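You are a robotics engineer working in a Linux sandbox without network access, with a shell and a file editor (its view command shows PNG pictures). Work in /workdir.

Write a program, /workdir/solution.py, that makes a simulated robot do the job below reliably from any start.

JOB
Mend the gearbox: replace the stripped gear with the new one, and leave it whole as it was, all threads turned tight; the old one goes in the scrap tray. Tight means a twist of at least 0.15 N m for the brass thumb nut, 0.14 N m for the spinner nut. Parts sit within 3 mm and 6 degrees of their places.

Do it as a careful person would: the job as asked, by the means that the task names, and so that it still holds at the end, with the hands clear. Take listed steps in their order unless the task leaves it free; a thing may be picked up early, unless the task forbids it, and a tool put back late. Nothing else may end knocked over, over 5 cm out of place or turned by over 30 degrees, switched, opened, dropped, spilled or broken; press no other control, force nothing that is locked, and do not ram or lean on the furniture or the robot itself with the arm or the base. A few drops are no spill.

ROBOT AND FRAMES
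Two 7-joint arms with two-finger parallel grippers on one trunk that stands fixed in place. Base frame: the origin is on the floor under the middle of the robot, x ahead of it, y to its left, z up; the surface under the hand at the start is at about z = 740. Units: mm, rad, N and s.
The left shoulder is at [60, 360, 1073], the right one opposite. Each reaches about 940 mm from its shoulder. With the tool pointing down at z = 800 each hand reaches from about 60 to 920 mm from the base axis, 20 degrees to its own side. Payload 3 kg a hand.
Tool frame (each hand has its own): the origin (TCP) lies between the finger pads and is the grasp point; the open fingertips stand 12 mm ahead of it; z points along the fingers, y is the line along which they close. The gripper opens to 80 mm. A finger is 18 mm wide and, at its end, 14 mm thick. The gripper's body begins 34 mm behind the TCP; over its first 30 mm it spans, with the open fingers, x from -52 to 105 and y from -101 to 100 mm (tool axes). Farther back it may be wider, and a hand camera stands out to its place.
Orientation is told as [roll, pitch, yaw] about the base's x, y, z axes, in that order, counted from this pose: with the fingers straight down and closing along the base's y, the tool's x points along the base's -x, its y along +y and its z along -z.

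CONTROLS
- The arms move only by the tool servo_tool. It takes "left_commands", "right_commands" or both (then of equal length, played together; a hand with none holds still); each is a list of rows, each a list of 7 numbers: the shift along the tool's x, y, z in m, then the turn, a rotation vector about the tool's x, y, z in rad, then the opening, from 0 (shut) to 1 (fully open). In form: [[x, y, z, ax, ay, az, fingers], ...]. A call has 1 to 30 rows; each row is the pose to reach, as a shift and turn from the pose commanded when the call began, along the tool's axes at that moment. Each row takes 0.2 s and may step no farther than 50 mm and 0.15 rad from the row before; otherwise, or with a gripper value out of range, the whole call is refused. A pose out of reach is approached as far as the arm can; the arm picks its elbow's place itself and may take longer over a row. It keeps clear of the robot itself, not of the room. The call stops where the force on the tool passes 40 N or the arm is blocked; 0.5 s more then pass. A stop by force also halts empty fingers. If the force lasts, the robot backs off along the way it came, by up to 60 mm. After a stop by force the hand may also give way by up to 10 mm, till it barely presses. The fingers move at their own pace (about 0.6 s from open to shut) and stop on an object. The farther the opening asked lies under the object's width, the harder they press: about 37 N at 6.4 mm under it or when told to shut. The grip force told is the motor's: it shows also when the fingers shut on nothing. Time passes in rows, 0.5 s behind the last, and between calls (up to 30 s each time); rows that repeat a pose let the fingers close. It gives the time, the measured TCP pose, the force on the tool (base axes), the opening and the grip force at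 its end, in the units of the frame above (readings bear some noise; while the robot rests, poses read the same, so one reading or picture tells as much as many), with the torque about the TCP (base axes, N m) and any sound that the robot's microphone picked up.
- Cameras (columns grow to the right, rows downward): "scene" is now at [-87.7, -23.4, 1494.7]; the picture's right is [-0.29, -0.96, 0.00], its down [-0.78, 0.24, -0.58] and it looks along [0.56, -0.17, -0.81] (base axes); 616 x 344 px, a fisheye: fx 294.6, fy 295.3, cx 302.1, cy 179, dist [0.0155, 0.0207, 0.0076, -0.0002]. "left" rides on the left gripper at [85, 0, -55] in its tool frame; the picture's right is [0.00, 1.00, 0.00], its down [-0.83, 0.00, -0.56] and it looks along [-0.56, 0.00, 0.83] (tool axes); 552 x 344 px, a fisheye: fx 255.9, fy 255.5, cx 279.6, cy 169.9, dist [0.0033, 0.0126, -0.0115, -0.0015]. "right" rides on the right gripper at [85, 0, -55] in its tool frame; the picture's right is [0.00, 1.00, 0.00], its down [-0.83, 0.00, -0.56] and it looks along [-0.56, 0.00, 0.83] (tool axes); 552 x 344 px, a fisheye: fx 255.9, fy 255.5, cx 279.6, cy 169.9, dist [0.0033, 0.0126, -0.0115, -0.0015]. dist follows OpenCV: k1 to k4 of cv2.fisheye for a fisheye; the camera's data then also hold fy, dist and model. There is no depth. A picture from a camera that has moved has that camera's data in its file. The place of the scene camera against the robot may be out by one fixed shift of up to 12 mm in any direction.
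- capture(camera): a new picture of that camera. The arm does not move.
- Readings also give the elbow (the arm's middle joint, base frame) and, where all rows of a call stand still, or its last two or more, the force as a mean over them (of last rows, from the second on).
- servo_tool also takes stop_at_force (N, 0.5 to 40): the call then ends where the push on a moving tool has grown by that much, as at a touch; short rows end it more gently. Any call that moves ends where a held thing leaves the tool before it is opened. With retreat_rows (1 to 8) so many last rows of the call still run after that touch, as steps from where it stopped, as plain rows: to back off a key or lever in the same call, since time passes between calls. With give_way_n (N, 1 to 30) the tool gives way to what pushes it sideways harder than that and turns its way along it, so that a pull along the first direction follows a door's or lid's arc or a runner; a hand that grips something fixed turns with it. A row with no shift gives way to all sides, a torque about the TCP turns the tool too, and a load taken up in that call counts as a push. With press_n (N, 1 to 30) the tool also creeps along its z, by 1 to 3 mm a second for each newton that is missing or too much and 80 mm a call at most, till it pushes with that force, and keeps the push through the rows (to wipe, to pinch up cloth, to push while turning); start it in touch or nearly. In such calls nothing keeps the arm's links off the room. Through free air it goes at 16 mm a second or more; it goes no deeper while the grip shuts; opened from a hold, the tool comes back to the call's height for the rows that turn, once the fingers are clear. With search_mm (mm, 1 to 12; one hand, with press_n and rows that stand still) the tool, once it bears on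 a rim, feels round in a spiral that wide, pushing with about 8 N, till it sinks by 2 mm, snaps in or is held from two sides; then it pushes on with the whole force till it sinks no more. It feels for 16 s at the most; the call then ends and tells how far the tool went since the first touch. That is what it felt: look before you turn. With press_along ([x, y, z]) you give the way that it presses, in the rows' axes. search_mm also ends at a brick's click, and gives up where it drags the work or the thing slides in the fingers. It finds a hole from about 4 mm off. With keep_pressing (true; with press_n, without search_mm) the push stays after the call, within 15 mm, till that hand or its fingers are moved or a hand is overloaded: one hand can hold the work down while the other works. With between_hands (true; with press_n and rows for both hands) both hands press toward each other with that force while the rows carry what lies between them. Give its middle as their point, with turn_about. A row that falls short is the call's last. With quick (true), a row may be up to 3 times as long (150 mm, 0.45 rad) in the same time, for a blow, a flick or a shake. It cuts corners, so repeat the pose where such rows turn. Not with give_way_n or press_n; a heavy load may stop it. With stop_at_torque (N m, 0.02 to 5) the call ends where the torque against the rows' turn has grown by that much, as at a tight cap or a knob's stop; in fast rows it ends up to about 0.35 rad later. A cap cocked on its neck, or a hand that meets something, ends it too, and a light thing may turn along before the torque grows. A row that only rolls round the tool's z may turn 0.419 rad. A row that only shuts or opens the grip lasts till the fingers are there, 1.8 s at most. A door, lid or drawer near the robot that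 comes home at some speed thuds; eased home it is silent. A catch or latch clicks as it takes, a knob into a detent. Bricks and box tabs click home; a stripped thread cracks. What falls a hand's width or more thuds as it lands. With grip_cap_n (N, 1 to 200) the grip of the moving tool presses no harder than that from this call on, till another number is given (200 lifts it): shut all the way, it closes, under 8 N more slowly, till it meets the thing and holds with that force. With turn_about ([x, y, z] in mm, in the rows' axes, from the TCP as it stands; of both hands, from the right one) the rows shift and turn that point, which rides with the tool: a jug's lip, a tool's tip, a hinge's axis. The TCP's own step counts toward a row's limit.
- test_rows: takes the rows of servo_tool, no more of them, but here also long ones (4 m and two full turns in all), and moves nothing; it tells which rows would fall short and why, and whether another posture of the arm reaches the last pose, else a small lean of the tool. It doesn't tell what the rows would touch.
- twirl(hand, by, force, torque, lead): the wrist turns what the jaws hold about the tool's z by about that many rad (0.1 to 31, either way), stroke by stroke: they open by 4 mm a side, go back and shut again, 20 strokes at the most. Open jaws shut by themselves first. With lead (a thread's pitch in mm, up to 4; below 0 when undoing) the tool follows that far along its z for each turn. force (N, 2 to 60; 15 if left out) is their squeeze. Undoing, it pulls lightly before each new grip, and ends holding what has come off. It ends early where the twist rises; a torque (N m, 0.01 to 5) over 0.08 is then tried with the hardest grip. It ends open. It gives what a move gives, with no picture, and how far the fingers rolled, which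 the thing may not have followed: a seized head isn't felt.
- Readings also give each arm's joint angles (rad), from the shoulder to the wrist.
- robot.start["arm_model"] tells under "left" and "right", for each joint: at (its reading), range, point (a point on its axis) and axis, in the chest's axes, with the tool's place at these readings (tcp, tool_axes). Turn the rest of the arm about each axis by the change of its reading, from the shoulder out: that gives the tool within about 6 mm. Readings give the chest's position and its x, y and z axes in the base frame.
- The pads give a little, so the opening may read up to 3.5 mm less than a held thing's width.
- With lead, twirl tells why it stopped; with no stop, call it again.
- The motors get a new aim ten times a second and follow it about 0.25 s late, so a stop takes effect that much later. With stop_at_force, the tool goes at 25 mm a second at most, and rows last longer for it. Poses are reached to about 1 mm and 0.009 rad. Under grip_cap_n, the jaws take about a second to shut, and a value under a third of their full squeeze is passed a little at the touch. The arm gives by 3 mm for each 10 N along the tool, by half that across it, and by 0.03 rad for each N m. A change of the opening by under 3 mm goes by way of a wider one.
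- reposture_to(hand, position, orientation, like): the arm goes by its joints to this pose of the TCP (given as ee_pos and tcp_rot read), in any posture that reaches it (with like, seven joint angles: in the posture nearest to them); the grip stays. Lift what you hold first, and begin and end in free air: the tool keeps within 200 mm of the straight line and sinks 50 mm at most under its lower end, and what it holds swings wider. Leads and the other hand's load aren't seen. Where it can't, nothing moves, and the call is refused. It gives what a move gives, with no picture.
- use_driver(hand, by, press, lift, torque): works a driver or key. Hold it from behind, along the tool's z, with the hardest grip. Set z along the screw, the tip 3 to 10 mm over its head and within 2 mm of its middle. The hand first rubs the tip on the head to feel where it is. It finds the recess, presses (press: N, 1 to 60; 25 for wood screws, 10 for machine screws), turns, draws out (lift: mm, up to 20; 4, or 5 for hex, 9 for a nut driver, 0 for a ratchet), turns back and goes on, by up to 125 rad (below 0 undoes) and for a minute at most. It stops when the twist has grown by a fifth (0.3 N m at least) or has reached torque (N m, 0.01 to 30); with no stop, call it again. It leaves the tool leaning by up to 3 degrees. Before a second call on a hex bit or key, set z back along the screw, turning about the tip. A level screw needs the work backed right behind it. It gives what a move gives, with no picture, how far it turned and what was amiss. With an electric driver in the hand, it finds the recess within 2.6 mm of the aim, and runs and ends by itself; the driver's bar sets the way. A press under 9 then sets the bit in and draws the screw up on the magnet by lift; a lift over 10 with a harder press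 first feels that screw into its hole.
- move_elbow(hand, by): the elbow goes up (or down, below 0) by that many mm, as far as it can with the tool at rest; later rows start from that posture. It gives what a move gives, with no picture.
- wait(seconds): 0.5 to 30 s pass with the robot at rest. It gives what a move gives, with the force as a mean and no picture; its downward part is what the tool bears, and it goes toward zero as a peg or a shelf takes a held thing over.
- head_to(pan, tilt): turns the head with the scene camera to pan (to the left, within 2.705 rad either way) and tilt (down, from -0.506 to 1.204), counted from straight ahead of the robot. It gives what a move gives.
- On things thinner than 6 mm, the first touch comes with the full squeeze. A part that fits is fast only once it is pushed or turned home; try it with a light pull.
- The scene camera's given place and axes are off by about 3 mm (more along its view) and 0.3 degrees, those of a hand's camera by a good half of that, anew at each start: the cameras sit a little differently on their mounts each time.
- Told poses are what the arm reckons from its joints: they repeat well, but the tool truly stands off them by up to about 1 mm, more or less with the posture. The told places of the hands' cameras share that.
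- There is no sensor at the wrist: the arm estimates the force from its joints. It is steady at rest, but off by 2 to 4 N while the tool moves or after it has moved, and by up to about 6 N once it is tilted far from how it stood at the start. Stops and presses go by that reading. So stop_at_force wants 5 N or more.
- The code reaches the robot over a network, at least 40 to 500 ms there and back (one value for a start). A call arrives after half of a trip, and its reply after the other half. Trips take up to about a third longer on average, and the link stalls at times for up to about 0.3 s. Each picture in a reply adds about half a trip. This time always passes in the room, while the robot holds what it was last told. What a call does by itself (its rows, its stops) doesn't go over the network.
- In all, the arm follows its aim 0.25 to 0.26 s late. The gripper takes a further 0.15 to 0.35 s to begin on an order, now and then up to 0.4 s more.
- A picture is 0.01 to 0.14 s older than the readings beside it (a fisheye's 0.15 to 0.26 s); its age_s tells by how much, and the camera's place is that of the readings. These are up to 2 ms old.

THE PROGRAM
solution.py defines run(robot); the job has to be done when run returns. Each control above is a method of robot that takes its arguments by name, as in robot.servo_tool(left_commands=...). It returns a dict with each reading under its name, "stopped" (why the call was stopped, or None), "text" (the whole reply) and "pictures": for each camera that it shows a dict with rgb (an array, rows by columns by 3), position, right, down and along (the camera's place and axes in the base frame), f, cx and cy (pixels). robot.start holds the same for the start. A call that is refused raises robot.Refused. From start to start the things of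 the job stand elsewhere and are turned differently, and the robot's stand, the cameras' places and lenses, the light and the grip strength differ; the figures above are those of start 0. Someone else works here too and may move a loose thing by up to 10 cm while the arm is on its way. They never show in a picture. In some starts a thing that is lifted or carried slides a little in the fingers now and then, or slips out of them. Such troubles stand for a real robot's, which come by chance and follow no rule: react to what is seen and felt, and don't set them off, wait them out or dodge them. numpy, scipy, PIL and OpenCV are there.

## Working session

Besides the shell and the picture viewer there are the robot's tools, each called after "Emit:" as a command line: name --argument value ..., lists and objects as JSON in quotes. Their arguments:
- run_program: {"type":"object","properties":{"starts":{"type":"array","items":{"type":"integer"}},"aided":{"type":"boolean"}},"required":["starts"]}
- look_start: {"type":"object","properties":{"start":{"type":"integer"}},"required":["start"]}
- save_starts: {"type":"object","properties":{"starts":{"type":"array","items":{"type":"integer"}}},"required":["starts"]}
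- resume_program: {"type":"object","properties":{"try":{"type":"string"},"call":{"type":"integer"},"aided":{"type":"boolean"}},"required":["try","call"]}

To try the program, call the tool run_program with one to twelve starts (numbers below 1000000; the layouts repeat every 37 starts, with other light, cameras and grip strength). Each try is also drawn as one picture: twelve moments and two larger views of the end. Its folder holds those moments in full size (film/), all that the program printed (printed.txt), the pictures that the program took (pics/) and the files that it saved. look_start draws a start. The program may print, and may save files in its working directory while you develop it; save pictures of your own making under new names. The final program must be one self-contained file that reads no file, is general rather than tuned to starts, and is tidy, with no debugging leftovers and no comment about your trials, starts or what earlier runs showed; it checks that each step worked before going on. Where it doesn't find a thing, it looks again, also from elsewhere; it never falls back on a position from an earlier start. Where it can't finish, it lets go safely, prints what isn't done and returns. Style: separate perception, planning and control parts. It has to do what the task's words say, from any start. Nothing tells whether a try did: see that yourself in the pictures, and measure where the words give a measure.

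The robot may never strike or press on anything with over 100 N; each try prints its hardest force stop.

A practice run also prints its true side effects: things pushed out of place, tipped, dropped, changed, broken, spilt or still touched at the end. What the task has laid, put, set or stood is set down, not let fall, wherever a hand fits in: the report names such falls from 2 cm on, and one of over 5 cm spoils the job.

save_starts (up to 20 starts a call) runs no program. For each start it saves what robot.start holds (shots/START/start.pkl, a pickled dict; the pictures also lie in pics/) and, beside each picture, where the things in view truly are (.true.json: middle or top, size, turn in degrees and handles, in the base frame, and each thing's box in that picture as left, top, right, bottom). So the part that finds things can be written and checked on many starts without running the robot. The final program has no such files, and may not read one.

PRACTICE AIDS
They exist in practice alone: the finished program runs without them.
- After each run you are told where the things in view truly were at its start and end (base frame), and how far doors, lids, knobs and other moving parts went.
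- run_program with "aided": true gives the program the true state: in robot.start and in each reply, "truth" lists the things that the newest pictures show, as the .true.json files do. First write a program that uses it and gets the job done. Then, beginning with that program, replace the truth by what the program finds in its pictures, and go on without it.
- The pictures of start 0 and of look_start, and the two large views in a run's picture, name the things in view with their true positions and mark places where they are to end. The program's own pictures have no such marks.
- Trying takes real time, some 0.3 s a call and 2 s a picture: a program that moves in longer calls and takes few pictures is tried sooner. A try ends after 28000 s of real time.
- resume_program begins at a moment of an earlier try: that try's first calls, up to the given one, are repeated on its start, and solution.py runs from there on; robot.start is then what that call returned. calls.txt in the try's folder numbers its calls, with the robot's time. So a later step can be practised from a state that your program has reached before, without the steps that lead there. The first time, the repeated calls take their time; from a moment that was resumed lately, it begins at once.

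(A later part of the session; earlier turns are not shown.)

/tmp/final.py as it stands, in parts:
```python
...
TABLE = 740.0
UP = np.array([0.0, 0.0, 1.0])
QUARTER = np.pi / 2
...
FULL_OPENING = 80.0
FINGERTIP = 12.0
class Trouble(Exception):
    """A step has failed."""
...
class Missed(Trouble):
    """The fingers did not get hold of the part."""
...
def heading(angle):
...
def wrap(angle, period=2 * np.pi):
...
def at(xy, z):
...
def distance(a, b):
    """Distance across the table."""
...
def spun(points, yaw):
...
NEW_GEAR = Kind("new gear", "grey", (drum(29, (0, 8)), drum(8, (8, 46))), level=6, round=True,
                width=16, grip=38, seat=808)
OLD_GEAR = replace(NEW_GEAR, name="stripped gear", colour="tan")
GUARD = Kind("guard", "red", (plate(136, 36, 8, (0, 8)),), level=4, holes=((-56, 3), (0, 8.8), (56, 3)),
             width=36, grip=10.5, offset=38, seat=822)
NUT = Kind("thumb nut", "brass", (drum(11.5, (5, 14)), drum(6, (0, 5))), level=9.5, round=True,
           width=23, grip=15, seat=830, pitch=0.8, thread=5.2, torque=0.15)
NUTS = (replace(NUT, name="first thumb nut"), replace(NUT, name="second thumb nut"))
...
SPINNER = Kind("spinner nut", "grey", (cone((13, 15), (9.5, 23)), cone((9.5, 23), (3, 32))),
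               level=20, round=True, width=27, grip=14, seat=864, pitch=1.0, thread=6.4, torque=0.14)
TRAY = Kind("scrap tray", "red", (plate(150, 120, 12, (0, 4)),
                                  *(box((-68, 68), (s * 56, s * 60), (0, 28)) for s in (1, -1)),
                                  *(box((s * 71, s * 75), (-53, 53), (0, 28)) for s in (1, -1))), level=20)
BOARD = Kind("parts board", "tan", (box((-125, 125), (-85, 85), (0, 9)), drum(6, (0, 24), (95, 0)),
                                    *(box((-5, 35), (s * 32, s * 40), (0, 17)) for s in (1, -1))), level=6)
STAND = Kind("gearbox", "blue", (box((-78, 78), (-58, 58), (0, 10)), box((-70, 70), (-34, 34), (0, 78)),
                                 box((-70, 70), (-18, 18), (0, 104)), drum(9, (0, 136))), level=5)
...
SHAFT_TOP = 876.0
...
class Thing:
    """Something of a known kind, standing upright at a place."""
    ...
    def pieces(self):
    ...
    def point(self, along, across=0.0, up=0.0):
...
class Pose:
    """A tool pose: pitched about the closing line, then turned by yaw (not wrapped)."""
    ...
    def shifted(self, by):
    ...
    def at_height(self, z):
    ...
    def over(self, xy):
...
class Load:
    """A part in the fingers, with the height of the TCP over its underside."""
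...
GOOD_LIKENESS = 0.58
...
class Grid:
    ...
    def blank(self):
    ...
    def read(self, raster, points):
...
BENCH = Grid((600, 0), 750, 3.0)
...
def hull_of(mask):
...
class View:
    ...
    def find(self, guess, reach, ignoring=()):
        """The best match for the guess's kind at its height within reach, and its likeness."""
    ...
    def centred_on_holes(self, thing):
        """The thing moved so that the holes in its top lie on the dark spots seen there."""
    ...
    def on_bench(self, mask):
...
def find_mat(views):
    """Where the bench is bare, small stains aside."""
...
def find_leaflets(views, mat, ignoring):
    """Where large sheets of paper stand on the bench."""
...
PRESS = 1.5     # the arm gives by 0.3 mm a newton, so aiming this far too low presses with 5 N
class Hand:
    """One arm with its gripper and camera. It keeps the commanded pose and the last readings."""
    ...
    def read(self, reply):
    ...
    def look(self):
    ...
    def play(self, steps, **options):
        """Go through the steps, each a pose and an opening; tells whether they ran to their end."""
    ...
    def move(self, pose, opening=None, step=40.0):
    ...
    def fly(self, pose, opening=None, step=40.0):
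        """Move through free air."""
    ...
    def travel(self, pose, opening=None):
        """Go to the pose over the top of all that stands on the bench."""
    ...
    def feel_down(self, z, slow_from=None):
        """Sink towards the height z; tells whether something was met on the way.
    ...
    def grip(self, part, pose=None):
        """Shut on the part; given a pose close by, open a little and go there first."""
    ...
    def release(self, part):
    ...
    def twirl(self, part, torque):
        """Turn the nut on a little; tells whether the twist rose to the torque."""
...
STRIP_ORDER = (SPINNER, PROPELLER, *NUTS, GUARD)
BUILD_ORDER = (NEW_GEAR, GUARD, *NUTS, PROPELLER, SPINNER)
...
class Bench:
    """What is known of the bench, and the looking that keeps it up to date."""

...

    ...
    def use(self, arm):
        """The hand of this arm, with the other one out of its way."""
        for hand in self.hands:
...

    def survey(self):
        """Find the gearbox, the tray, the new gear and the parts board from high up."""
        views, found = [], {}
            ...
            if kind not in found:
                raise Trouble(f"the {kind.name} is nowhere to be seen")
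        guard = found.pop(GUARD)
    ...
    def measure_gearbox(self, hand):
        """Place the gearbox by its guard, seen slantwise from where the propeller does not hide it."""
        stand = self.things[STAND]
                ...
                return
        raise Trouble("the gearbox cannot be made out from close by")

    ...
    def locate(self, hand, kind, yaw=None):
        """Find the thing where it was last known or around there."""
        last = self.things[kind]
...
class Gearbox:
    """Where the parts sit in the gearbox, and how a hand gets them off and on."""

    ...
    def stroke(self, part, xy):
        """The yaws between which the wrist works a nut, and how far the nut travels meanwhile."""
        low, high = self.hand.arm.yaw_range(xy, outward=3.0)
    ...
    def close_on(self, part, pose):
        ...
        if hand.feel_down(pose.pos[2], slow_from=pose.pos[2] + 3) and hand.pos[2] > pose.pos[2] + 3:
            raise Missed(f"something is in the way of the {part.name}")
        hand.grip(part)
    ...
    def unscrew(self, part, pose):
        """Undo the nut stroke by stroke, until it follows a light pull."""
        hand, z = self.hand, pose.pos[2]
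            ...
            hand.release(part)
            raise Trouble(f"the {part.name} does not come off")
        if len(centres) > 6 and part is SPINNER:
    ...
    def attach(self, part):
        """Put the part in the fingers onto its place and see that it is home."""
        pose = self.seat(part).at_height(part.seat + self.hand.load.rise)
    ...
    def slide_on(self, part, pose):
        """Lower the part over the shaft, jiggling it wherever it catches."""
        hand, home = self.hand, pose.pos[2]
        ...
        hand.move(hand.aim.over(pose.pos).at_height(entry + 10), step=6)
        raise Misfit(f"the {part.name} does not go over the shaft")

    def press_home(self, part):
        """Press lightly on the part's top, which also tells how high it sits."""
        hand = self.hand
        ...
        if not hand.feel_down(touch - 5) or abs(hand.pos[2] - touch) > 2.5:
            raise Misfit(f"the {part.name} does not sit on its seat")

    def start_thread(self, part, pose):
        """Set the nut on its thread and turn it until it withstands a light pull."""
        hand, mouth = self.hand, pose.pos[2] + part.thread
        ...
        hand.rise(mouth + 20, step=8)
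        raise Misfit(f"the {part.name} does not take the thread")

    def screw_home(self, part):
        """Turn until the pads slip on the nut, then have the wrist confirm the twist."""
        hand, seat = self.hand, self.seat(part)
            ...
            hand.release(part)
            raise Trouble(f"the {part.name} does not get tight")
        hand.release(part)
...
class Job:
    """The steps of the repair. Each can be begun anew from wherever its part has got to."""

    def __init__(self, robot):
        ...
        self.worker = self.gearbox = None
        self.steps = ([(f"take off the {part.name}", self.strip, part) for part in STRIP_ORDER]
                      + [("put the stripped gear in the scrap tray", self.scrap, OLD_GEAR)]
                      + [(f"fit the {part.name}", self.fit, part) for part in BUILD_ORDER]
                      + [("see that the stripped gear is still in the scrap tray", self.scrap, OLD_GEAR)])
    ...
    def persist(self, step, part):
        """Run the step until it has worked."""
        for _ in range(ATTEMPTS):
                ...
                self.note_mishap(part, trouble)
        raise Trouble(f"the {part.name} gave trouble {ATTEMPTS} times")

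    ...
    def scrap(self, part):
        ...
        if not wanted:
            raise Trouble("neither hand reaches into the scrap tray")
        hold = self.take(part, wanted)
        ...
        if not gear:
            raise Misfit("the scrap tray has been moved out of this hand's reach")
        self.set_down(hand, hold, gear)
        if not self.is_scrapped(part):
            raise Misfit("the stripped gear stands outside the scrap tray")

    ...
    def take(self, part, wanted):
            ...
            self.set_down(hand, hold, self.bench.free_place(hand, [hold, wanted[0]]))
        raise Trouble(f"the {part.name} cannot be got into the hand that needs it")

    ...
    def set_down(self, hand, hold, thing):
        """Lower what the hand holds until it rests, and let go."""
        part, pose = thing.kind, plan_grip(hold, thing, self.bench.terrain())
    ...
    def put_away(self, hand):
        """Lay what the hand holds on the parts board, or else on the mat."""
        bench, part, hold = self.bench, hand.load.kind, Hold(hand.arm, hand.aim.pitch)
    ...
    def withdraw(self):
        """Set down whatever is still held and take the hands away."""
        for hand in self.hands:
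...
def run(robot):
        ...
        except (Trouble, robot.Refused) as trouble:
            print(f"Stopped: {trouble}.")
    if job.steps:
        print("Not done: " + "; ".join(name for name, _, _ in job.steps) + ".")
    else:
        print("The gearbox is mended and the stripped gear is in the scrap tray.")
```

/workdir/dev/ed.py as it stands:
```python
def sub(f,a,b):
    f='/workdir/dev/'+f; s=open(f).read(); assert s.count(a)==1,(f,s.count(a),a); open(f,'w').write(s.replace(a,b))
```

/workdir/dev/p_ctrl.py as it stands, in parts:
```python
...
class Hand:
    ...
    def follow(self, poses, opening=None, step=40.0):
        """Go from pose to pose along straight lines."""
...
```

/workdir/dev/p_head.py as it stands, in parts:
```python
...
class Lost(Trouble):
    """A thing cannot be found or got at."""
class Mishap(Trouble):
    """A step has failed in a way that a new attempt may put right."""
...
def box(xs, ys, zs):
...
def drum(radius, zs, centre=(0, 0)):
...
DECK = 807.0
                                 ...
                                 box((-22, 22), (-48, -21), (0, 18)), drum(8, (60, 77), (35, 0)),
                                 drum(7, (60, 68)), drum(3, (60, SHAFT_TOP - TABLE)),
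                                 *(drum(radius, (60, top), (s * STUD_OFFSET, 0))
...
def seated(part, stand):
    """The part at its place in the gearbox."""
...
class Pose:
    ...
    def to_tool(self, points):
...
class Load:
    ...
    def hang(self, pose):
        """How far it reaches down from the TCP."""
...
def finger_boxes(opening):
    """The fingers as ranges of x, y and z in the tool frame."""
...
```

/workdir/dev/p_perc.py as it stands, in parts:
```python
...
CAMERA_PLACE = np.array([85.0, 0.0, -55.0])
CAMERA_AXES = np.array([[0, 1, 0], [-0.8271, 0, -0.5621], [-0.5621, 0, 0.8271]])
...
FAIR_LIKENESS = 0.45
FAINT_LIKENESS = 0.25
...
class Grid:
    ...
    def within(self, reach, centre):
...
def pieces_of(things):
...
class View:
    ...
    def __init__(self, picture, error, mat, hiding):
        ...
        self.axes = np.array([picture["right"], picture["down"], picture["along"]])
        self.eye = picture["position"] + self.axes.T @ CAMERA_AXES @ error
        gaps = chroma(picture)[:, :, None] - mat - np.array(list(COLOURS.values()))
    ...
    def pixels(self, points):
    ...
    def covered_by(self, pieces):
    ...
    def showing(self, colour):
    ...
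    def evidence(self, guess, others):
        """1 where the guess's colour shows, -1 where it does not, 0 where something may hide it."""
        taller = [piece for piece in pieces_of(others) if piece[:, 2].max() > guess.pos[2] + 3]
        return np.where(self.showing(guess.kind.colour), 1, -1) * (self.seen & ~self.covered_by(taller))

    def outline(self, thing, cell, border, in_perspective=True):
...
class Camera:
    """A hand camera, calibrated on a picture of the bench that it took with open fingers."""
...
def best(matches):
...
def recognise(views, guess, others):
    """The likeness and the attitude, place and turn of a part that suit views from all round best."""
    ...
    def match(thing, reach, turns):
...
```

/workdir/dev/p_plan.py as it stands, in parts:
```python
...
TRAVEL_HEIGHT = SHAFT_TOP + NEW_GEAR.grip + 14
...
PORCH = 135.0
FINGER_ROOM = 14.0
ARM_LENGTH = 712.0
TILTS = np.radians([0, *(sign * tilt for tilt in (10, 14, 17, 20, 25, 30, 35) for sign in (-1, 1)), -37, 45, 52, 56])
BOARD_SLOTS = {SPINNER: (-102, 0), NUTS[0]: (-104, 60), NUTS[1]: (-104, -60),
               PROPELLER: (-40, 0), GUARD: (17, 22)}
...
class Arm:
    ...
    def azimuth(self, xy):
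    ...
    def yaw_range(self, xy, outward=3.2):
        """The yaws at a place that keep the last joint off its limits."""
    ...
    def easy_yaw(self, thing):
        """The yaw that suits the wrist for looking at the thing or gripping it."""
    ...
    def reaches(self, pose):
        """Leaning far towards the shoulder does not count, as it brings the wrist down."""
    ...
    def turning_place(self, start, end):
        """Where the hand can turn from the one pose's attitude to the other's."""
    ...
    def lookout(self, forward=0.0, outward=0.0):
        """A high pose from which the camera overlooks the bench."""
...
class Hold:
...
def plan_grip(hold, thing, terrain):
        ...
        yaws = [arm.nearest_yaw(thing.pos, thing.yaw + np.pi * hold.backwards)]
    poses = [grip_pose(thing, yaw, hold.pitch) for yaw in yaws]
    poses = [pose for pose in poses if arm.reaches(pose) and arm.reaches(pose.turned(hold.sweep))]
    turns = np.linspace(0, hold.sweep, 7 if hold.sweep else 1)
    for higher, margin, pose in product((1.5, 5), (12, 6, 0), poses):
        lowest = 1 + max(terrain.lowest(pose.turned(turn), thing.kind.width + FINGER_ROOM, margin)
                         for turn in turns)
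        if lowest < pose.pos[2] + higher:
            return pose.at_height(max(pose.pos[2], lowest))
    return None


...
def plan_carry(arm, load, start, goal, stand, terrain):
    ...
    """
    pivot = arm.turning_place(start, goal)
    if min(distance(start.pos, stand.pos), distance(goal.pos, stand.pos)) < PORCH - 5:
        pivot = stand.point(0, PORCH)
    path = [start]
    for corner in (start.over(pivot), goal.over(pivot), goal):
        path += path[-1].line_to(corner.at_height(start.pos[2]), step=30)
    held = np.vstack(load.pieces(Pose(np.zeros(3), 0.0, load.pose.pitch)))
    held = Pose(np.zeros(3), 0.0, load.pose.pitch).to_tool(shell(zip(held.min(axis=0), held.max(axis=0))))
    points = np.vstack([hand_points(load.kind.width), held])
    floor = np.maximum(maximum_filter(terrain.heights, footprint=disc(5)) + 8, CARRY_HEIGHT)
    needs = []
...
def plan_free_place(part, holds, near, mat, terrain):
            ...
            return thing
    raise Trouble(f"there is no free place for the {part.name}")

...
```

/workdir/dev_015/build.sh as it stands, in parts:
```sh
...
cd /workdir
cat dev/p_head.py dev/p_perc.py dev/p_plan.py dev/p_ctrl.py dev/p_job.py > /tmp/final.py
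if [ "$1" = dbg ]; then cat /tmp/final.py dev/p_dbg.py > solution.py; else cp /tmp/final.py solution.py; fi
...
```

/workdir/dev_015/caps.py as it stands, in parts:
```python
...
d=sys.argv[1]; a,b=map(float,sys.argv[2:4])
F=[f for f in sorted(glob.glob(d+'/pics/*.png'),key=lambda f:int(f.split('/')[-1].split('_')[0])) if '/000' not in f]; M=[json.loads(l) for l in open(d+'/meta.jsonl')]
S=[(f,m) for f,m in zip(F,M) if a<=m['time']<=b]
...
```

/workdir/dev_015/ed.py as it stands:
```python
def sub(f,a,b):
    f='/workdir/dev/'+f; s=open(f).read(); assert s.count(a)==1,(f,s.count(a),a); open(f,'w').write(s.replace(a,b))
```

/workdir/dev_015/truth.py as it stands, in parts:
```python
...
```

```bash
cd /workdir; grep -h -m1 "changed by as much" runs/015_start12/log.txt | sed 's/.*stopped/stopped/' | cut -c1-400; python3 - <<'EOF'
import sys; sys.path.insert(0,'/workdir/dev')
from ed import sub
P='p_plan.py'
sub(P,'''    held = np.vstack(load.pieces(Pose(np.zeros(3), 0.0, load.pose.pitch)))
    held = Pose(np.zeros(3), 0.0, load.pose.pitch).to_tool(shell(zip(held.min(axis=0), held.max(axis=0))))
    points = np.vstack([hand_points(load.kind.width), held])
''','''    corners = np.vstack(load.kind.pieces)
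    bulk = load.thing.pos + spun(shell(zip(corners.min(axis=0), corners.max(axis=0))), load.thing.yaw)
    points = np.vstack([hand_points(load.kind.width), load.pose.to_tool(bulk)])
''')
sub(P,'''    poses = [grip_pose(thing, yaw, hold.pitch) for yaw in yaws]
    poses = [pose for pose in poses if arm.reaches(pose) and arm.reaches(pose.turned(hold.sweep))]
    turns = np.linspace(0, hold.sweep, 7 if hold.sweep else 1)
    for higher, margin, pose in product((1.5, 5), (12, 6, 0), poses):
        lowest = 1 + max(terrain.lowest(pose.turned(turn), thing.kind.width + FINGER_ROOM, margin)
                         for turn in turns)
        if lowest < pose.pos[2] + higher:
            return pose.at_height(max(pose.pos[2], lowest))
    return None
''','''
    def raise_needed(pose, margin):
        return 1 - pose.pos[2] + max(terrain.lowest(pose.turned(turn), thing.kind.width + FINGER_ROOM, margin)
                                     for turn in np.linspace(0, hold.sweep, 7 if hold.sweep else 1))

    poses = [grip_pose(thing, yaw, hold.pitch) for yaw in yaws]
    poses = [pose for pose in poses if arm.reaches(pose) and arm.reaches(pose.turned(hold.sweep))
             and raise_needed(pose, 0) < HIGHER_GRIP]
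    for allowed, margin, pose in product((1.5, HIGHER_GRIP), (12, 6, 0), poses):
        higher = raise_needed(pose, margin)
        if higher < allowed:
            return pose.shifted(max(higher, 0) * UP)
    return None
''')
sub(P,'FINGER_ROOM = 14.0\n','FINGER_ROOM = 14.0\nHIGHER_GRIP = 5.5\n')
EOF
cat > dev/p_job.py <<'EOF'


# ----------------------------------------------------------------------------------------
# The job
# ----------------------------------------------------------------------------------------

ATTEMPTS = 8
LANDING_LEVELS = (TABLE + 7, DECK, NUT.seat)
NUDGES = [np.zeros(2)] + [size * heading(k * QUARTER + size) for size in (0.9, 1.8) for k in range(4)]


class Bench:
    """What is known of the bench, and the looking that keeps it up to date."""

    def __init__(self, hands):
        self.hands = hands
        self.things = {}
        self.doubtful = set()       # parts that may have fallen or toppled
        self.mat = self.table = self.leaflets = BENCH.blank() > 0

    def note(self, thing):
        self.things[thing.kind.part] = thing
        return thing

    def terrain(self, without=None):
        return Terrain([thing for kind, thing in self.things.items() if kind is not without], self.leaflets)

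    def others(self, sought):
        """The things that may hide the sought one or pass for it."""
        return [thing for kind, thing in self.things.items() if kind is not sought
                and (kind.width or kind is STAND or (kind, sought) == (TRAY, GUARD))]

    def use(self, arm):
        """The hand of this arm, with the other one out of its way."""
        for hand in self.hands:
            if hand.arm != arm:
                hand.travel(hand.arm.rest())
        return next(hand for hand in self.hands if hand.arm == arm)

    def survey(self):
        """Find the gearbox, the tray, the new gear and the parts board from high up."""
        views, found, sought = [], {}, (TRAY, GUARD, NEW_GEAR, BOARD)
        for shift in ((0, 0), (-130, 0), (30, 130), (-60, 260)):
            for hand in self.hands:
                hand.travel(hand.arm.lookout(*shift), FULL_OPENING)
                views.append(hand.look())
            for kind in [kind for kind in sought if kind not in found]:
                guess = Thing(kind, at((700, 0), GUARD.seat if kind is GUARD else TABLE))
                likeness, thing = best(view.find(guess, 750, found.values()) for view in views)
                if likeness > GOOD_LIKENESS:
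                    found[kind] = thing
            if len(found) == len(sought):
                break
        for kind in (TRAY, GUARD, NEW_GEAR):
            if kind not in found:
                raise Lost(f"the {kind.name} is nowhere to be seen")
        self.things = found
        self.note_gearbox(found[GUARD])
        self.mat = find_mat(views)
        self.table = hull_of(self.mat) > 0
        self.leaflets = find_leaflets(views, self.mat, self.things.values())

    def note_gearbox(self, guard):
        """Note the whole gearbox from where its guard is. Its y points to the robot."""
        stand = self.note(Thing(STAND, at(guard.pos, TABLE), QUARTER + wrap(guard.yaw - QUARTER, np.pi)))
        for part in (*STRIP_ORDER, OLD_GEAR):
            self.note(seated(part, stand))

    def measure_gearbox(self, hand):
        """Place the gearbox by its guard, seen slantwise from where the propeller does not hide it."""
        stand = self.things[STAND]
        for back, height in ((115, 210), (90, 195), (140, 250)):
            hand.travel(Pose(stand.point(0, back, height), stand.yaw - QUARTER), FULL_OPENING)
            likeness, guard = hand.look().find(self.things[GUARD], 25)
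            if likeness > GOOD_LIKENESS:
                return self.note_gearbox(guard)
        raise Trouble("the gearbox cannot be made out from close by")

    def spot(self, view, kind, reach):
        """Look for the thing, upright, in the view and note its place; tells whether it was there."""
        last = self.things[kind]
        likeness, thing = view.find(last, reach, self.others(kind))
        if likeness < GOOD_LIKENESS:
            return False
        if kind.width:
            if distance(thing.pos, last.pos) > 8:
                for support in {BOARD, TRAY} & self.things.keys():
                    self.spot(view, support, 130)
            settled = self.terrain(without=kind).settled(thing)
            if settled.pos[2] != thing.pos[2]:
                _, thing = view.find(settled, 30, self.others(kind))
        self.note(view.centred_on_holes(thing) if kind.holes else thing)
        return True

    def track_down(self, hand, view, part, reach, unchecked):
        """Take a close look at whatever in the view might be the part; tells whether it was found."""
        last, terrain = self.things[part], self.terrain(without=part)
        for _ in range(4):
            likeness, guess = best(view.find(Thing(part, at(last.pos, z), last.yaw), reach, self.others(part),
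                                             unchecked & (np.abs(terrain.heights - z) < 13))
                                   for z in LANDING_LEVELS)
            if likeness > FAINT_LIKENESS:
                if self.examine(hand, terrain.settled(guess, spread=0.1), terrain):
                    return True
            unchecked &= ~BENCH.within(15, guess.pos)
        return False

    def examine(self, hand, guess, terrain):
        """Look at the part from three sides and note how it lies; tells whether it was there."""
        views, others = [], self.others(guess.kind)
        for pose in slant_viewpoints(hand.arm, guess, terrain):
            hand.travel(pose, FULL_OPENING)
            views.append(hand.look())
        likeness, thing = recognise(views, guess, others)
        support = terrain.settled(thing, spread=0.3).pos
        if support[2] != guess.pos[2]:
            likeness, thing = recognise(views, replace(guess, pos=support), others)
        if likeness < FAIR_LIKENESS:
            return False
        self.note(thing)
        if not thing.kind.lean:
            self.doubtful.discard(thing.kind)
        return True

    def locate(self, hand, kind):
        """Find the thing where it was last known or around there."""
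        unchecked = self.table.copy()
        for pose, reach in viewpoints(hand.arm, self.things[kind], self.terrain(without=kind)):
            hand.travel(pose, None if hand.load else FULL_OPENING)
            view = hand.look()
            if (kind not in self.doubtful and self.spot(view, kind, reach)
                    or kind.width and self.track_down(hand, view, kind, reach + 130, unchecked)):
                return self.things[kind]
        raise Lost(f"the {kind.name} is nowhere to be seen")

    def is_in_place(self, hand, kind):
        """Whether the hand's camera sees the thing where it was."""
        last = self.things[kind]
        likeness, thing = hand.look().find(last, 15, self.others(kind))
        return likeness > GOOD_LIKENESS and distance(thing.point(60), last.point(60)) < 8

    def free_place(self, hand, part, holds, near):
        """A place on the mat for the part that suits the holds, checked by a look from above."""
        terrain = self.terrain()
        for _ in range(6):
            thing = plan_free_place(part, holds, near, self.mat, terrain)
            above = Pose(at(thing.pos, TRAVEL_HEIGHT), hand.arm.azimuth(thing.pos))
            hand.travel(plan_look(hand.arm, above, terrain))
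            view = hand.look()
            self.mat &= find_mat([view]) | ~(view.on_bench(view.seen) & BENCH.within(150, thing.pos))
            if BENCH.read(free_room(self.mat, terrain), thing.pos) > part.radius + 6:
                return thing
        raise Trouble(f"there is no free place for the {part.name}")

    def take_up(self, hand, thing):
        """Count the thing as held from now on."""
        hand.load = Load(thing, hand.aim.at_height(hand.pos[2]))
        del self.things[thing.kind.part]

    def carry(self, hand, goal):
        """Take what the hand holds to above the goal."""
        hand.fly(plan_carry(hand.arm, hand.load, hand.aim, goal, self.things[STAND], self.terrain()), step=35)


class Gearbox:
    """Where the parts sit in the gearbox, and how a hand gets them off and on."""

    def __init__(self, hand, bench):
        self.hand, self.bench = hand, bench
        self.stand, self.studs = bench.things[STAND], {}
        self.mounted = {*STRIP_ORDER, OLD_GEAR}

    def seat(self, part):
        """The part at its place, by what the hand has felt of the shaft and the studs."""
        thing = seated(part, self.stand)
        xy, yaw = self.studs.get(part, thing.pos[:2]), thing.yaw
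        if part is GUARD and len(self.studs) == 2:
            span = self.studs[NUTS[0]] - self.studs[NUTS[1]]
            xy, yaw = np.mean([xy, *self.studs.values()], axis=0), np.arctan2(span[1], span[0])
        thing = Thing(part, at(xy, part.seat), yaw)
        return replace(thing, yaw=self.hand.arm.easy_yaw(thing))

    def seat_pose(self, part):
        thing = self.seat(part)
        return grip_pose(thing, thing.yaw)

    def mount(self, part):
        self.mounted.add(part)
        self.bench.note(self.seat(part))

    def stroke(self, part, xy):
        """The yaws between which the wrist works a nut, and how far the nut travels meanwhile."""
        low, high = self.hand.arm.yaw_range(xy, outward=3.0)
        return low, high, part.pitch * (high - low) / (2 * np.pi)

    def close_on(self, part, pose):
        hand = self.hand
        hand.travel(pose.at_height(max(pose.pos[2], part.seat + part.height) + 28), part.width + FINGER_ROOM)
        if hand.feel_down(pose.pos[2], slow_from=pose.pos[2] + 3) and hand.pos[2] > pose.pos[2] + 3:
            raise Missed(f"something is in the way of the {part.name}")
        hand.grip(part)

    def detach(self, part):
        """Get the part into the fingers and free of its thread or nearly off the shaft."""
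        hand, pose = self.hand, self.seat_pose(part)
        if part.pitch:
            self.unscrew(part, pose)
        else:
            self.close_on(part, pose)
        underside = hand.pos[2] - part.grip + 1 if part.pitch else part.seat
        self.mounted.discard(part)
        self.bench.take_up(hand, Thing(part, at(self.seat(part).pos, underside), hand.aim.yaw))
        if not part.pitch:
            hand.move(hand.aim.over(hand.pos).at_height(SHAFT_TOP + hand.load.hang(hand.aim) - 6), step=6)

    def unscrew(self, part, pose):
        """Undo the nut stroke by stroke, until it follows a light pull."""
        hand, z = self.hand, pose.pos[2]
        low, high, lead = self.stroke(part, pose.pos)
        self.close_on(part, replace(pose, yaw=low + QUARTER))
        hand.grip(part, Pose(at(hand.pos, z), low))
        hand.move(hand.aim.over(hand.pos))
        centres = []
        for _ in range(int(part.thread / lead) + 10):
            centres.append(hand.pos[:2])
            start = hand.pos[2]
            end = Pose(at(np.mean(centres[-4:], axis=0), start + lead), high)
            hand.follow([end, end.shifted(3 * UP)])
            if hand.pos[2] > start + lead + 1.8:
                break
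            centres.append(hand.pos[:2])
            z += hand.pos[2] - start
            hand.grip(part, Pose(at(end.pos, z), low))
        else:
            hand.release(part)
            raise Trouble(f"the {part.name} does not come off")
        if len(centres) > 6 and part is SPINNER:
            self.stand = replace(self.stand, pos=at(np.mean(centres, axis=0), TABLE))
        elif len(centres) > 6:
            self.studs[part] = np.mean(centres, axis=0)

    def attach(self, part):
        """Put the part in the fingers onto its place and see that it is home."""
        pose = self.seat_pose(part).at_height(part.seat + self.hand.load.hang(self.hand.aim))
        if part.pitch:
            self.start_thread(part, pose)
            self.screw_home(part)
        else:
            self.slide_on(part, pose)
        self.press_home(part)

    def slide_on(self, part, pose):
        """Lower the part over the shaft, jiggling it wherever it catches."""
        hand, home, jiggles = self.hand, pose.pos[2], 0
        self.bench.carry(hand, pose)
        for attempt, nudge in enumerate(NUDGES[1:] + NUDGES):
            hand.feel_down(home - 4)
            height = hand.pos[2] - home
            jiggles += height < 11
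            if height < 1.5 or jiggles > 4:
                hand.release(part)
                return self.mount(part)
            if height < 11:
                turn = (0.07 if part.round else 0.012) * (-1) ** attempt * (1 + attempt // 2 % 2)
                pressed = hand.aim.shifted(-2.5 * UP)
                hand.follow([pressed.turned(share * turn) for share in (0, 0.5, 1, 1, part.round)])
                hand.move(hand.aim.at_height(hand.pos[2] + 1))
            else:
                hand.move(hand.aim.shifted(2 * UP))
                hand.move(hand.aim.over(pose.pos[:2] + nudge))
        hand.move(hand.aim.over(pose.pos).at_height(SHAFT_TOP + home - part.seat + 3), step=6)
        raise Mishap(f"the {part.name} does not go over the shaft")

    def press_home(self, part):
        """Press lightly on the part's top, which also tells how high it sits."""
        hand = self.hand
        touch = part.seat + part.height + FINGERTIP
        hand.move(hand.aim.at_height(touch + 14), step=15)
        hand.move(hand.aim, opening=0 if part.pitch else 10)
        if not hand.feel_down(touch - 5) or abs(hand.pos[2] - touch) > 2.5:
            raise Mishap(f"the {part.name} does not sit on its seat")

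    def start_thread(self, part, pose):
        """Set the nut on its thread and turn it until it withstands a light pull."""
        hand, mouth = self.hand, pose.pos[2] + part.thread
        low, high, lead = self.stroke(part, pose.pos)
        self.bench.carry(hand, replace(pose, yaw=high))
        for nudge in NUDGES[:5]:
            if nudge.any():
                hand.move(Pose(at(pose.pos[:2] + nudge, hand.aim.pos[2]), high))
            hand.feel_down(mouth - 4)
            hand.move(hand.aim.shifted(-PRESS * UP))
            hand.move(replace(hand.aim, yaw=low).shifted(-lead * UP))
            turned = hand.pos[2]
            hand.move(hand.aim.at_height(turned + 3))
            if hand.pos[2] < turned + 1.5:
                return self.mount(part)
        raise Mishap(f"the {part.name} does not take the thread")

    def screw_home(self, part):
        """Turn until the pads slip on the nut, then have the wrist confirm the twist."""
        hand, seat, stalls = self.hand, self.seat_pose(part), 0
        low, high, lead = self.stroke(part, seat.pos)
        for stroke in range(1, int(part.thread / lead) + 10):
            pose = seat.shifted(max(part.thread - stroke * lead, 0) * UP)
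            hand.grip(part, replace(pose, yaw=high))
            start = hand.pos[2]
            # Aimed a little high, the hand sinks only while the thread draws it down.
            hand.move(replace(pose, yaw=low).at_height(start + 0.6))
            stalls = stalls + 1 if hand.pos[2] > start else 0
            if stalls >= 2 or stroke * lead > part.thread + 1:
                hand.grip(part, replace(pose, yaw=(low + high) / 2))
                if hand.twirl(part, part.torque + 0.03):
                    return hand.release(part)
        hand.release(part)
        raise Mishap(f"the {part.name} does not get tight")


class Job:
    """The steps of the repair. Each can be begun anew from wherever its part has got to."""

    def __init__(self, robot):
        self.hands = [Hand(robot, "left"), Hand(robot, "right")]
        self.bench = Bench(self.hands)
        self.worker = self.gearbox = None
        self.steps = ([(f"take off the {part.name}", self.strip, part) for part in STRIP_ORDER]
                      + [("put the stripped gear in the scrap tray", self.scrap, OLD_GEAR)]
                      + [(f"fit the {part.name}", self.fit, part) for part in BUILD_ORDER]
                      + [("see that the stripped gear is still in the tray", self.keep_scrapped, OLD_GEAR)])

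    def mend(self):
        bench = self.bench
        bench.survey()
        self.hands.sort(key=lambda hand: distance(hand.arm.shoulder, bench.things[STAND].pos))
        self.worker = bench.use(self.hands[0].arm)
        if BOARD in bench.things:
            bench.locate(self.worker, BOARD)
        bench.measure_gearbox(self.worker)
        self.gearbox = Gearbox(self.worker, bench)
        while self.steps:
            self.persist(*self.steps[0][1:])
            self.steps.pop(0)

    def persist(self, step, part):
        """Run the step until it has worked."""
        for _ in range(ATTEMPTS):
            try:
                for hand in self.hands:
                    if hand.load:
                        self.put_away(hand)
                return step(part)
            except Mishap as mishap:
                print(f"{mishap}; trying again")
                self.note_mishap(part, mishap)
        raise Trouble(f"the {part.name} gave trouble {ATTEMPTS} times")

    def note_mishap(self, part, mishap):
        """A part that slipped near the gearbox is felt for on its seat before it is looked for."""
        if isinstance(mishap, Slipped):
            self.bench.note(mishap.thing)
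            if distance(mishap.thing.pos, self.gearbox.seat(part).pos) < PORCH + 30:
                self.gearbox.mounted.add(part)
        elif isinstance(mishap, Missed) and part in self.bench.doubtful:
            self.gearbox.mounted.discard(part)
        self.bench.doubtful.add(part)

    def strip(self, part):
        try:
            self.take(part, [Hold(self.worker.arm)])
        except Lost as trouble:
            print(f"{trouble}; leaving it until the gearbox is bare")
        else:
            self.put_away(self.worker)

    def fit(self, part):
        if part in self.gearbox.mounted:
            self.strip(part)
        self.take(part, [Hold(self.worker.arm, centred=part.round)])
        self.gearbox.attach(part)

    def scrap(self, part):
        bench = self.bench
        tray, terrain = bench.locate(self.nearest_hand(TRAY), TRAY), bench.terrain(without=part)
        wanted = [hold for hold in self.holds() if not hold.backwards and plan_tray_place(hold, part, tray, terrain)]
        if not wanted:
            raise Lost("neither hand reaches into the scrap tray")
        hold = self.take(part, wanted)
        if not self.lay_on(TRAY, hold, plan_tray_place):
            raise Mishap("the scrap tray has been moved out of this hand's reach")
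        if not self.is_scrapped(part):
            raise Mishap("the stripped gear stands outside the scrap tray")

    def keep_scrapped(self, part):
        if part in self.bench.doubtful or not self.is_scrapped(part):
            self.scrap(part)

    def is_scrapped(self, part):
        hand = self.nearest_hand(part)
        gear = self.bench.locate(hand, part)
        return in_tray(gear, self.bench.locate(hand, TRAY))

    def holds(self):
        return [Hold(hand.arm, pitch, backwards=backwards)
                for pitch, backwards, hand in product(TILTS, (False, True), self.hands)]

    def nearest_hand(self, kind):
        """The hand to look for the thing with: the working one, unless the thing is beyond it."""
        place, arm = self.bench.things[kind].pos, self.worker.arm
        if distance(place, arm.shoulder) > ARM_LENGTH + 100:
            arm = min((hand.arm for hand in self.hands), key=lambda arm: distance(place, arm.shoulder))
        return self.bench.use(arm)

    def take(self, part, wanted):
        """Get the part, upright, into one of the wanted holds, if need be by way of places on the mat."""
        bench, mounted = self.bench, self.gearbox.mounted
        for _ in range(ATTEMPTS):
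            if part in mounted:
                thing, hold = self.gearbox.seat(part), Hold(self.worker.arm, centred=part.round)
            else:
                thing = bench.locate(self.nearest_hand(part), part)
                hold = plan_hold(self.holds() if thing.kind.lean else wanted + self.holds(), thing,
                                 bench.terrain(without=part))
            hand, lean, upright = bench.use(hold.arm), thing.kind.lean, hold.righting(thing.kind.lean)
            served = None if lean else next((other for other in wanted if hold.serves_as(other)), None)
            place = None if served else bench.free_place(hand, part, [upright, hold, wanted[0]], thing.pos)
            if part in mounted:
                self.gearbox.detach(part)
            elif not self.pick_up(hand, hold, thing):
                continue
            if served:
                return served
            self.set_down(hand, upright, place)
            if lean:
                bench.doubtful.add(part)
        raise Lost(f"the {part.name} cannot be got into the hand that needs it")

    def pick_up(self, hand, hold, thing):
        """Grip the thing; tells whether it was still there at a last close look."""
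        kind, terrain = thing.kind, self.bench.terrain(without=thing.kind.part)
        pose, opening = plan_grip(hold, thing, terrain), kind.width + FINGER_ROOM
        if not hold.pitch and not kind.lean:
            closer = pose.shifted(at((20 - kind.offset) * heading(pose.yaw), 100))
            hand.travel(plan_look(hand.arm, closer, terrain), FULL_OPENING)
            if not self.bench.spot(hand.look(), kind, 130) or distance(self.bench.things[kind].pos, thing.pos) > 8:
                return False
            thing = self.bench.things[kind]
            pose = plan_grip(hold, thing, terrain) or pose
        above = pose.at_height(max(pose.pos[2], thing.pos[2] + kind.height + FINGERTIP) + 22)
        if hand.aim.pitch == pose.pitch and abs(hand.aim.yaw - pose.yaw) < 0.2 and distance(hand.pos, pose.pos) < 30:
            hand.fly([hand.aim.over(pose.pos)], opening)
            hand.fly([above], step=30)
        else:
            hand.travel(above, opening)
        if hand.feel_down(pose.pos[2], slow_from=pose.pos[2] + 3):
            if hand.pos[2] > pose.pos[2] + 3:
                raise Missed(f"something is in the way of the {kind.name}")
            hand.move(hand.aim.shifted(0.8 * UP))
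        hand.grip(kind)
        if hold.centred:
            hand.grip(kind, hand.aim.turned(hold.sweep))
        self.bench.take_up(hand, thing)
        return True

    def hover(self, hand, hold, thing):
        """Carry what the hand holds to above where it is to stand as this thing."""
        pose = plan_grip(hold, thing, self.bench.terrain())
        if pose is None:
            raise Mishap(f"the hand has no room to set the {thing.kind.name} down")
        self.bench.carry(hand, pose)

    def lower(self, hand, thing):
        """Lower what the hand holds until it rests, and let go."""
        kind = hand.load.kind
        rest = max(thing.pos[2] + hand.load.hang(hand.aim), self.bench.terrain().lowest(hand.aim, kind.width))
        if not hand.feel_down(rest - 20, slow_from=rest + 12) or hand.pos[2] > rest + 11:
            raise Mishap(f"the {kind.name} does not come to rest as it should")
        self.bench.note(replace(thing, yaw=hand.load.yaw(hand.aim)))
        hand.release(kind)

    def set_down(self, hand, hold, thing):
        self.hover(hand, hold, thing)
        self.lower(hand, thing)

    def lay_on(self, support, hold, plan_place):
        """Set the load down at its planned place on the support; tells whether there was one."""
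        bench, hand = self.bench, self.bench.use(hold.arm)
        for located in (False, True):
            thing = plan_place(hold, hand.load.kind, bench.things[support], bench.terrain())
            if thing is None:
                return False
            self.hover(hand, hold, thing)
            if located or bench.is_in_place(hand, support):
                break
            bench.locate(hand, support)
        self.lower(hand, thing)
        return True

    def put_away(self, hand):
        """Lay what the hand holds on the parts board, or else on the mat."""
        load = hand.load
        hold = Hold(hand.arm, hand.aim.pitch, backwards=abs(wrap(load.thing.yaw - load.pose.yaw)) > QUARTER)
        if not (load.kind in BOARD_SLOTS and BOARD in self.bench.things and self.lay_on(BOARD, hold, plan_slot)):
            self.set_down(hand, hold, self.bench.free_place(hand, load.kind.part, [hold], hand.pos))

    def withdraw(self):
        """Set down whatever is still held and take the hands away."""
        for hand in self.hands:
            try:
                if hand.load:
                    self.put_away(hand)
            except Trouble as trouble:
                print(trouble)
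                if hand.load and hand.feel_down(TABLE):
                    hand.release(hand.load.kind)
            if not hand.load and hand.opening == 0:
                hand.play([(hand.aim, min(hand.width + FINGER_ROOM, FULL_OPENING))])
            hand.travel(hand.arm.rest())


def run(robot):
    job = Job(robot)
    for stage in (job.mend, job.withdraw):
        try:
            stage()
        except (Trouble, robot.Refused) as trouble:
            print(f"Stopped: {trouble}.")
    if job.steps:
        print("Not done: " + "; ".join(name for name, _, _ in job.steps) + ".")
    else:
        print("The gearbox is mended and the stripped gear is in the scrap tray.")
EOF
sh dev/build.sh dbg; awk 'length>112' /tmp/final.py | wc -l
```

```text
stopped in row 7 (left hand)': "the force on the tool changed by as much as was asked; the commanded pose now lies on the row's line, as far along as the tool got"}
1554 solution.py
8
```

```bash
cd /workdir; python3 - <<'EOF'
import sys; sys.path.insert(0,'/workdir/dev')
from ed import sub
sub('p_perc.py','''        taller = [piece for piece in pieces_of(others) if piece[:, 2].max() > guess.pos[2] + 3]
        return np.where(self.showing(guess.kind.colour), 1, -1) * (self.seen & ~self.covered_by(taller))
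''','''        colour = guess.kind.colour
        hiding = [piece for other in others for piece in other.pieces
                  if other.kind.colour == colour or piece[:, 2].max() > guess.pos[2] + 3]
        return np.where(self.showing(colour), 1, -1) * (self.seen & ~self.covered_by(hiding))
''')
sub('p_perc.py','0 where something may hide it."""','0 where other things get in the way."""')
sub('p_head.py','''                                 drum(7, (60, 68)), drum(3, (60, SHAFT_TOP - TABLE)),''','''                                 drum(3, (60, SHAFT_TOP - TABLE)),''')
sub('p_plan.py','''    pivot = arm.turning_place(start, goal)
    if min(distance(start.pos, stand.pos), distance(goal.pos, stand.pos)) < PORCH - 5:
        pivot = stand.point(0, PORCH)
''','''    pivot = stand.point(0, PORCH)
    if (min(distance(start.pos, stand.pos), distance(goal.pos, stand.pos)) > PORCH - 5
            or distance(pivot, arm.shoulder) > ARM_LENGTH):
        pivot = arm.turning_place(start, goal)
''')
J='p_job.py'
sub(J,'''        for _ in range(4):
            likeness, guess = best(view.find(Thing(part, at(last.pos, z), last.yaw), reach, self.others(part),
                                             unchecked & (np.abs(terrain.heights - z) < 13))
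                                   for z in LANDING_LEVELS)
            if likeness > FAINT_LIKENESS:
                if self.examine(hand, terrain.settled(guess, spread=0.1), terrain):
                    return True
            unchecked &= ~BENCH.within(15, guess.pos)
        return False
''','''        matches = []
        for z in LANDING_LEVELS:
            allowed = unchecked & (np.abs(terrain.heights - z) < 13)
            for _ in range(4 if z < DECK else 1):
                matches.append(view.find(Thing(part, at(last.pos, z), last.yaw), reach, self.others(part), allowed))
                allowed &= ~BENCH.within(1.5 * part.radius, matches[-1][1].pos)
        for likeness, guess in sorted(matches, key=lambda match: -match[0]):
            if likeness > FAINT_LIKENESS:
                if self.examine(hand, terrain.settled(guess, spread=0.1), terrain):
                    return True
                unchecked &= ~BENCH.within(12, guess.pos)
        return False
''')
sub(J,'''        self.note(thing)
        if not thing.kind.lean:
            self.doubtful.discard(thing.kind)
        return True
''','''        self.note(thing)
        self.doubtful.add(guess.kind)
        self.doubtful.discard(thing.kind)
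        return True
''')
sub(J,'''        self.doubtful.add(guess.kind)
        self.doubtful.discard(thing.kind)
''','''        if thing.kind.lean:
            self.doubtful.add(guess.kind)
        else:
            self.doubtful.discard(guess.kind)
''')
sub(J,'''            if lean:
                bench.doubtful.add(part)
''','')
sub(J,'''        self.table = hull_of(self.mat) > 0
        self.leaflets = find_leaflets(views, self.mat, self.things.values())
''','''        self.leaflets = find_leaflets(views, self.mat, self.things.values())
        self.table = (hull_of(self.mat) > 0) & (Terrain([], self.leaflets).heights <= TABLE)
''')
EOF
cat > dev/tp.py <<'EOF'
import sys,json,glob,pickle,time; sys.path.insert(0,'/workdir/dev')
exec(''.join(open(f'/workdir/dev/p_{n}.py').read() for n in ('head','perc','plan','ctrl','job')))
from truth import *
np.set_printoptions(precision=2,suppress=True,linewidth=200)
def pic(f):
    f=f.replace('.png',''); d=json.load(open(f+'.json')); d={k:(np.array(v) if isinstance(v,list) else v) for k,v in d.items()}; d['rgb']=cv2.imread(f+'.png')[...,::-1].copy(); return d
def hiding(p,w,extra=()):
    A=np.array([p['right'],p['down'],p['along']]); R=A.T@CAMERA_AXES; tcp=p['position']-R@CAMERA_PLACE
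    return [tcp+box(*b)@R.T for b in finger_boxes(w)]+list(extra)
PAL=np.array([[90,110,60],[200,60,0],[220,220,220],[80,150,200],[0,220,255],[0,0,220]],np.uint8)
def show(v,things=()):
    a=v.picture['rgb'][...,::-1].copy(); b=PAL[v.colours]; b[~v.seen]//=3
    for t in things:
        for p in t.pieces:
            h=cv2.convexHull(v.pixels(p).astype(np.float32)); cv2.polylines(a,[np.round(h*16).astype(np.int32)],True,(0,255,0),1,cv2.LINE_AA,4)
    return np.hstack([a,b])
def run_pics(d):
    M=[json.loads(l) for l in open(d+'/meta.jsonl')]
    F=[f for f in sorted(glob.glob(d+'/pics/*.png'),key=lambda f:int(f.split('/')[-1].split('_')[0])) if '/000' not in f and 'scene' not in f]
    M=[m for m in M if m['camera']!='scene']
    return list(zip(F[len(F)-len(M):],M))
EOF
cat > /tmp/t10.py <<'EOF'
exec(open('/workdir/dev/tp.py').read())
cam=Camera(pic(run_pics('runs/015_start12')[0][0]),80)
P=run_pics('runs/017_start12'); V=[cam.view(pic(f),hiding(pic(f),80)) for f,m in P]
ims=[]
for k in (0,4):
    t0=time.time(); s,g=V[k].find(Thing(SPINNER,at((620,170),747)),100); print(s,g.pos)
    s,t=recognise(V[k+1:k+4],replace(g,pos=at(g.pos,740)),[]); print(s,t.pos,np.degrees(t.yaw),np.degrees(t.kind.lean),time.time()-t0)
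    ims.append(np.hstack([show(v,[t])[90:250,200:360] for v in V[k+1:k+4]]))
a=cv2.resize(np.hstack(ims),None,fx=1.6,fy=1.6)
P=run_pics('runs/015_start8'); cam=Camera(pic(P[0][0]),80); st=Thing(STAND,at((750,150),740),QUARTER)
b=show(cam.view(pic(P[-1][0]),[]),[st])[:,:552]
P=run_pics('runs/015_start23'); cam=Camera(pic(P[0][0]),80); st=Thing(STAND,at((800,200),740),QUARTER)
c=show(cam.view(pic(P[-6][0]),[]),[st])[:,:552]
b=cv2.resize(np.hstack([b,c]),(a.shape[1],int(344*a.shape[1]/1104)))
cv2.imwrite('v/a.png',np.vstack([a,b]))
EOF
python3 /tmp/t10.py
```

```text
0.7078303098678589 [615.49 173.   747.  ]
0.8841933608055115 [619.49 170.5  740.  ] 0.0 0.0 4.6090004444122314
0.8544173240661621 [613.97 170.05 747.  ]
0.9611524641513824 [617.47 172.55 740.  ] 249.00000000000003 115.0 4.9171388149261475
```

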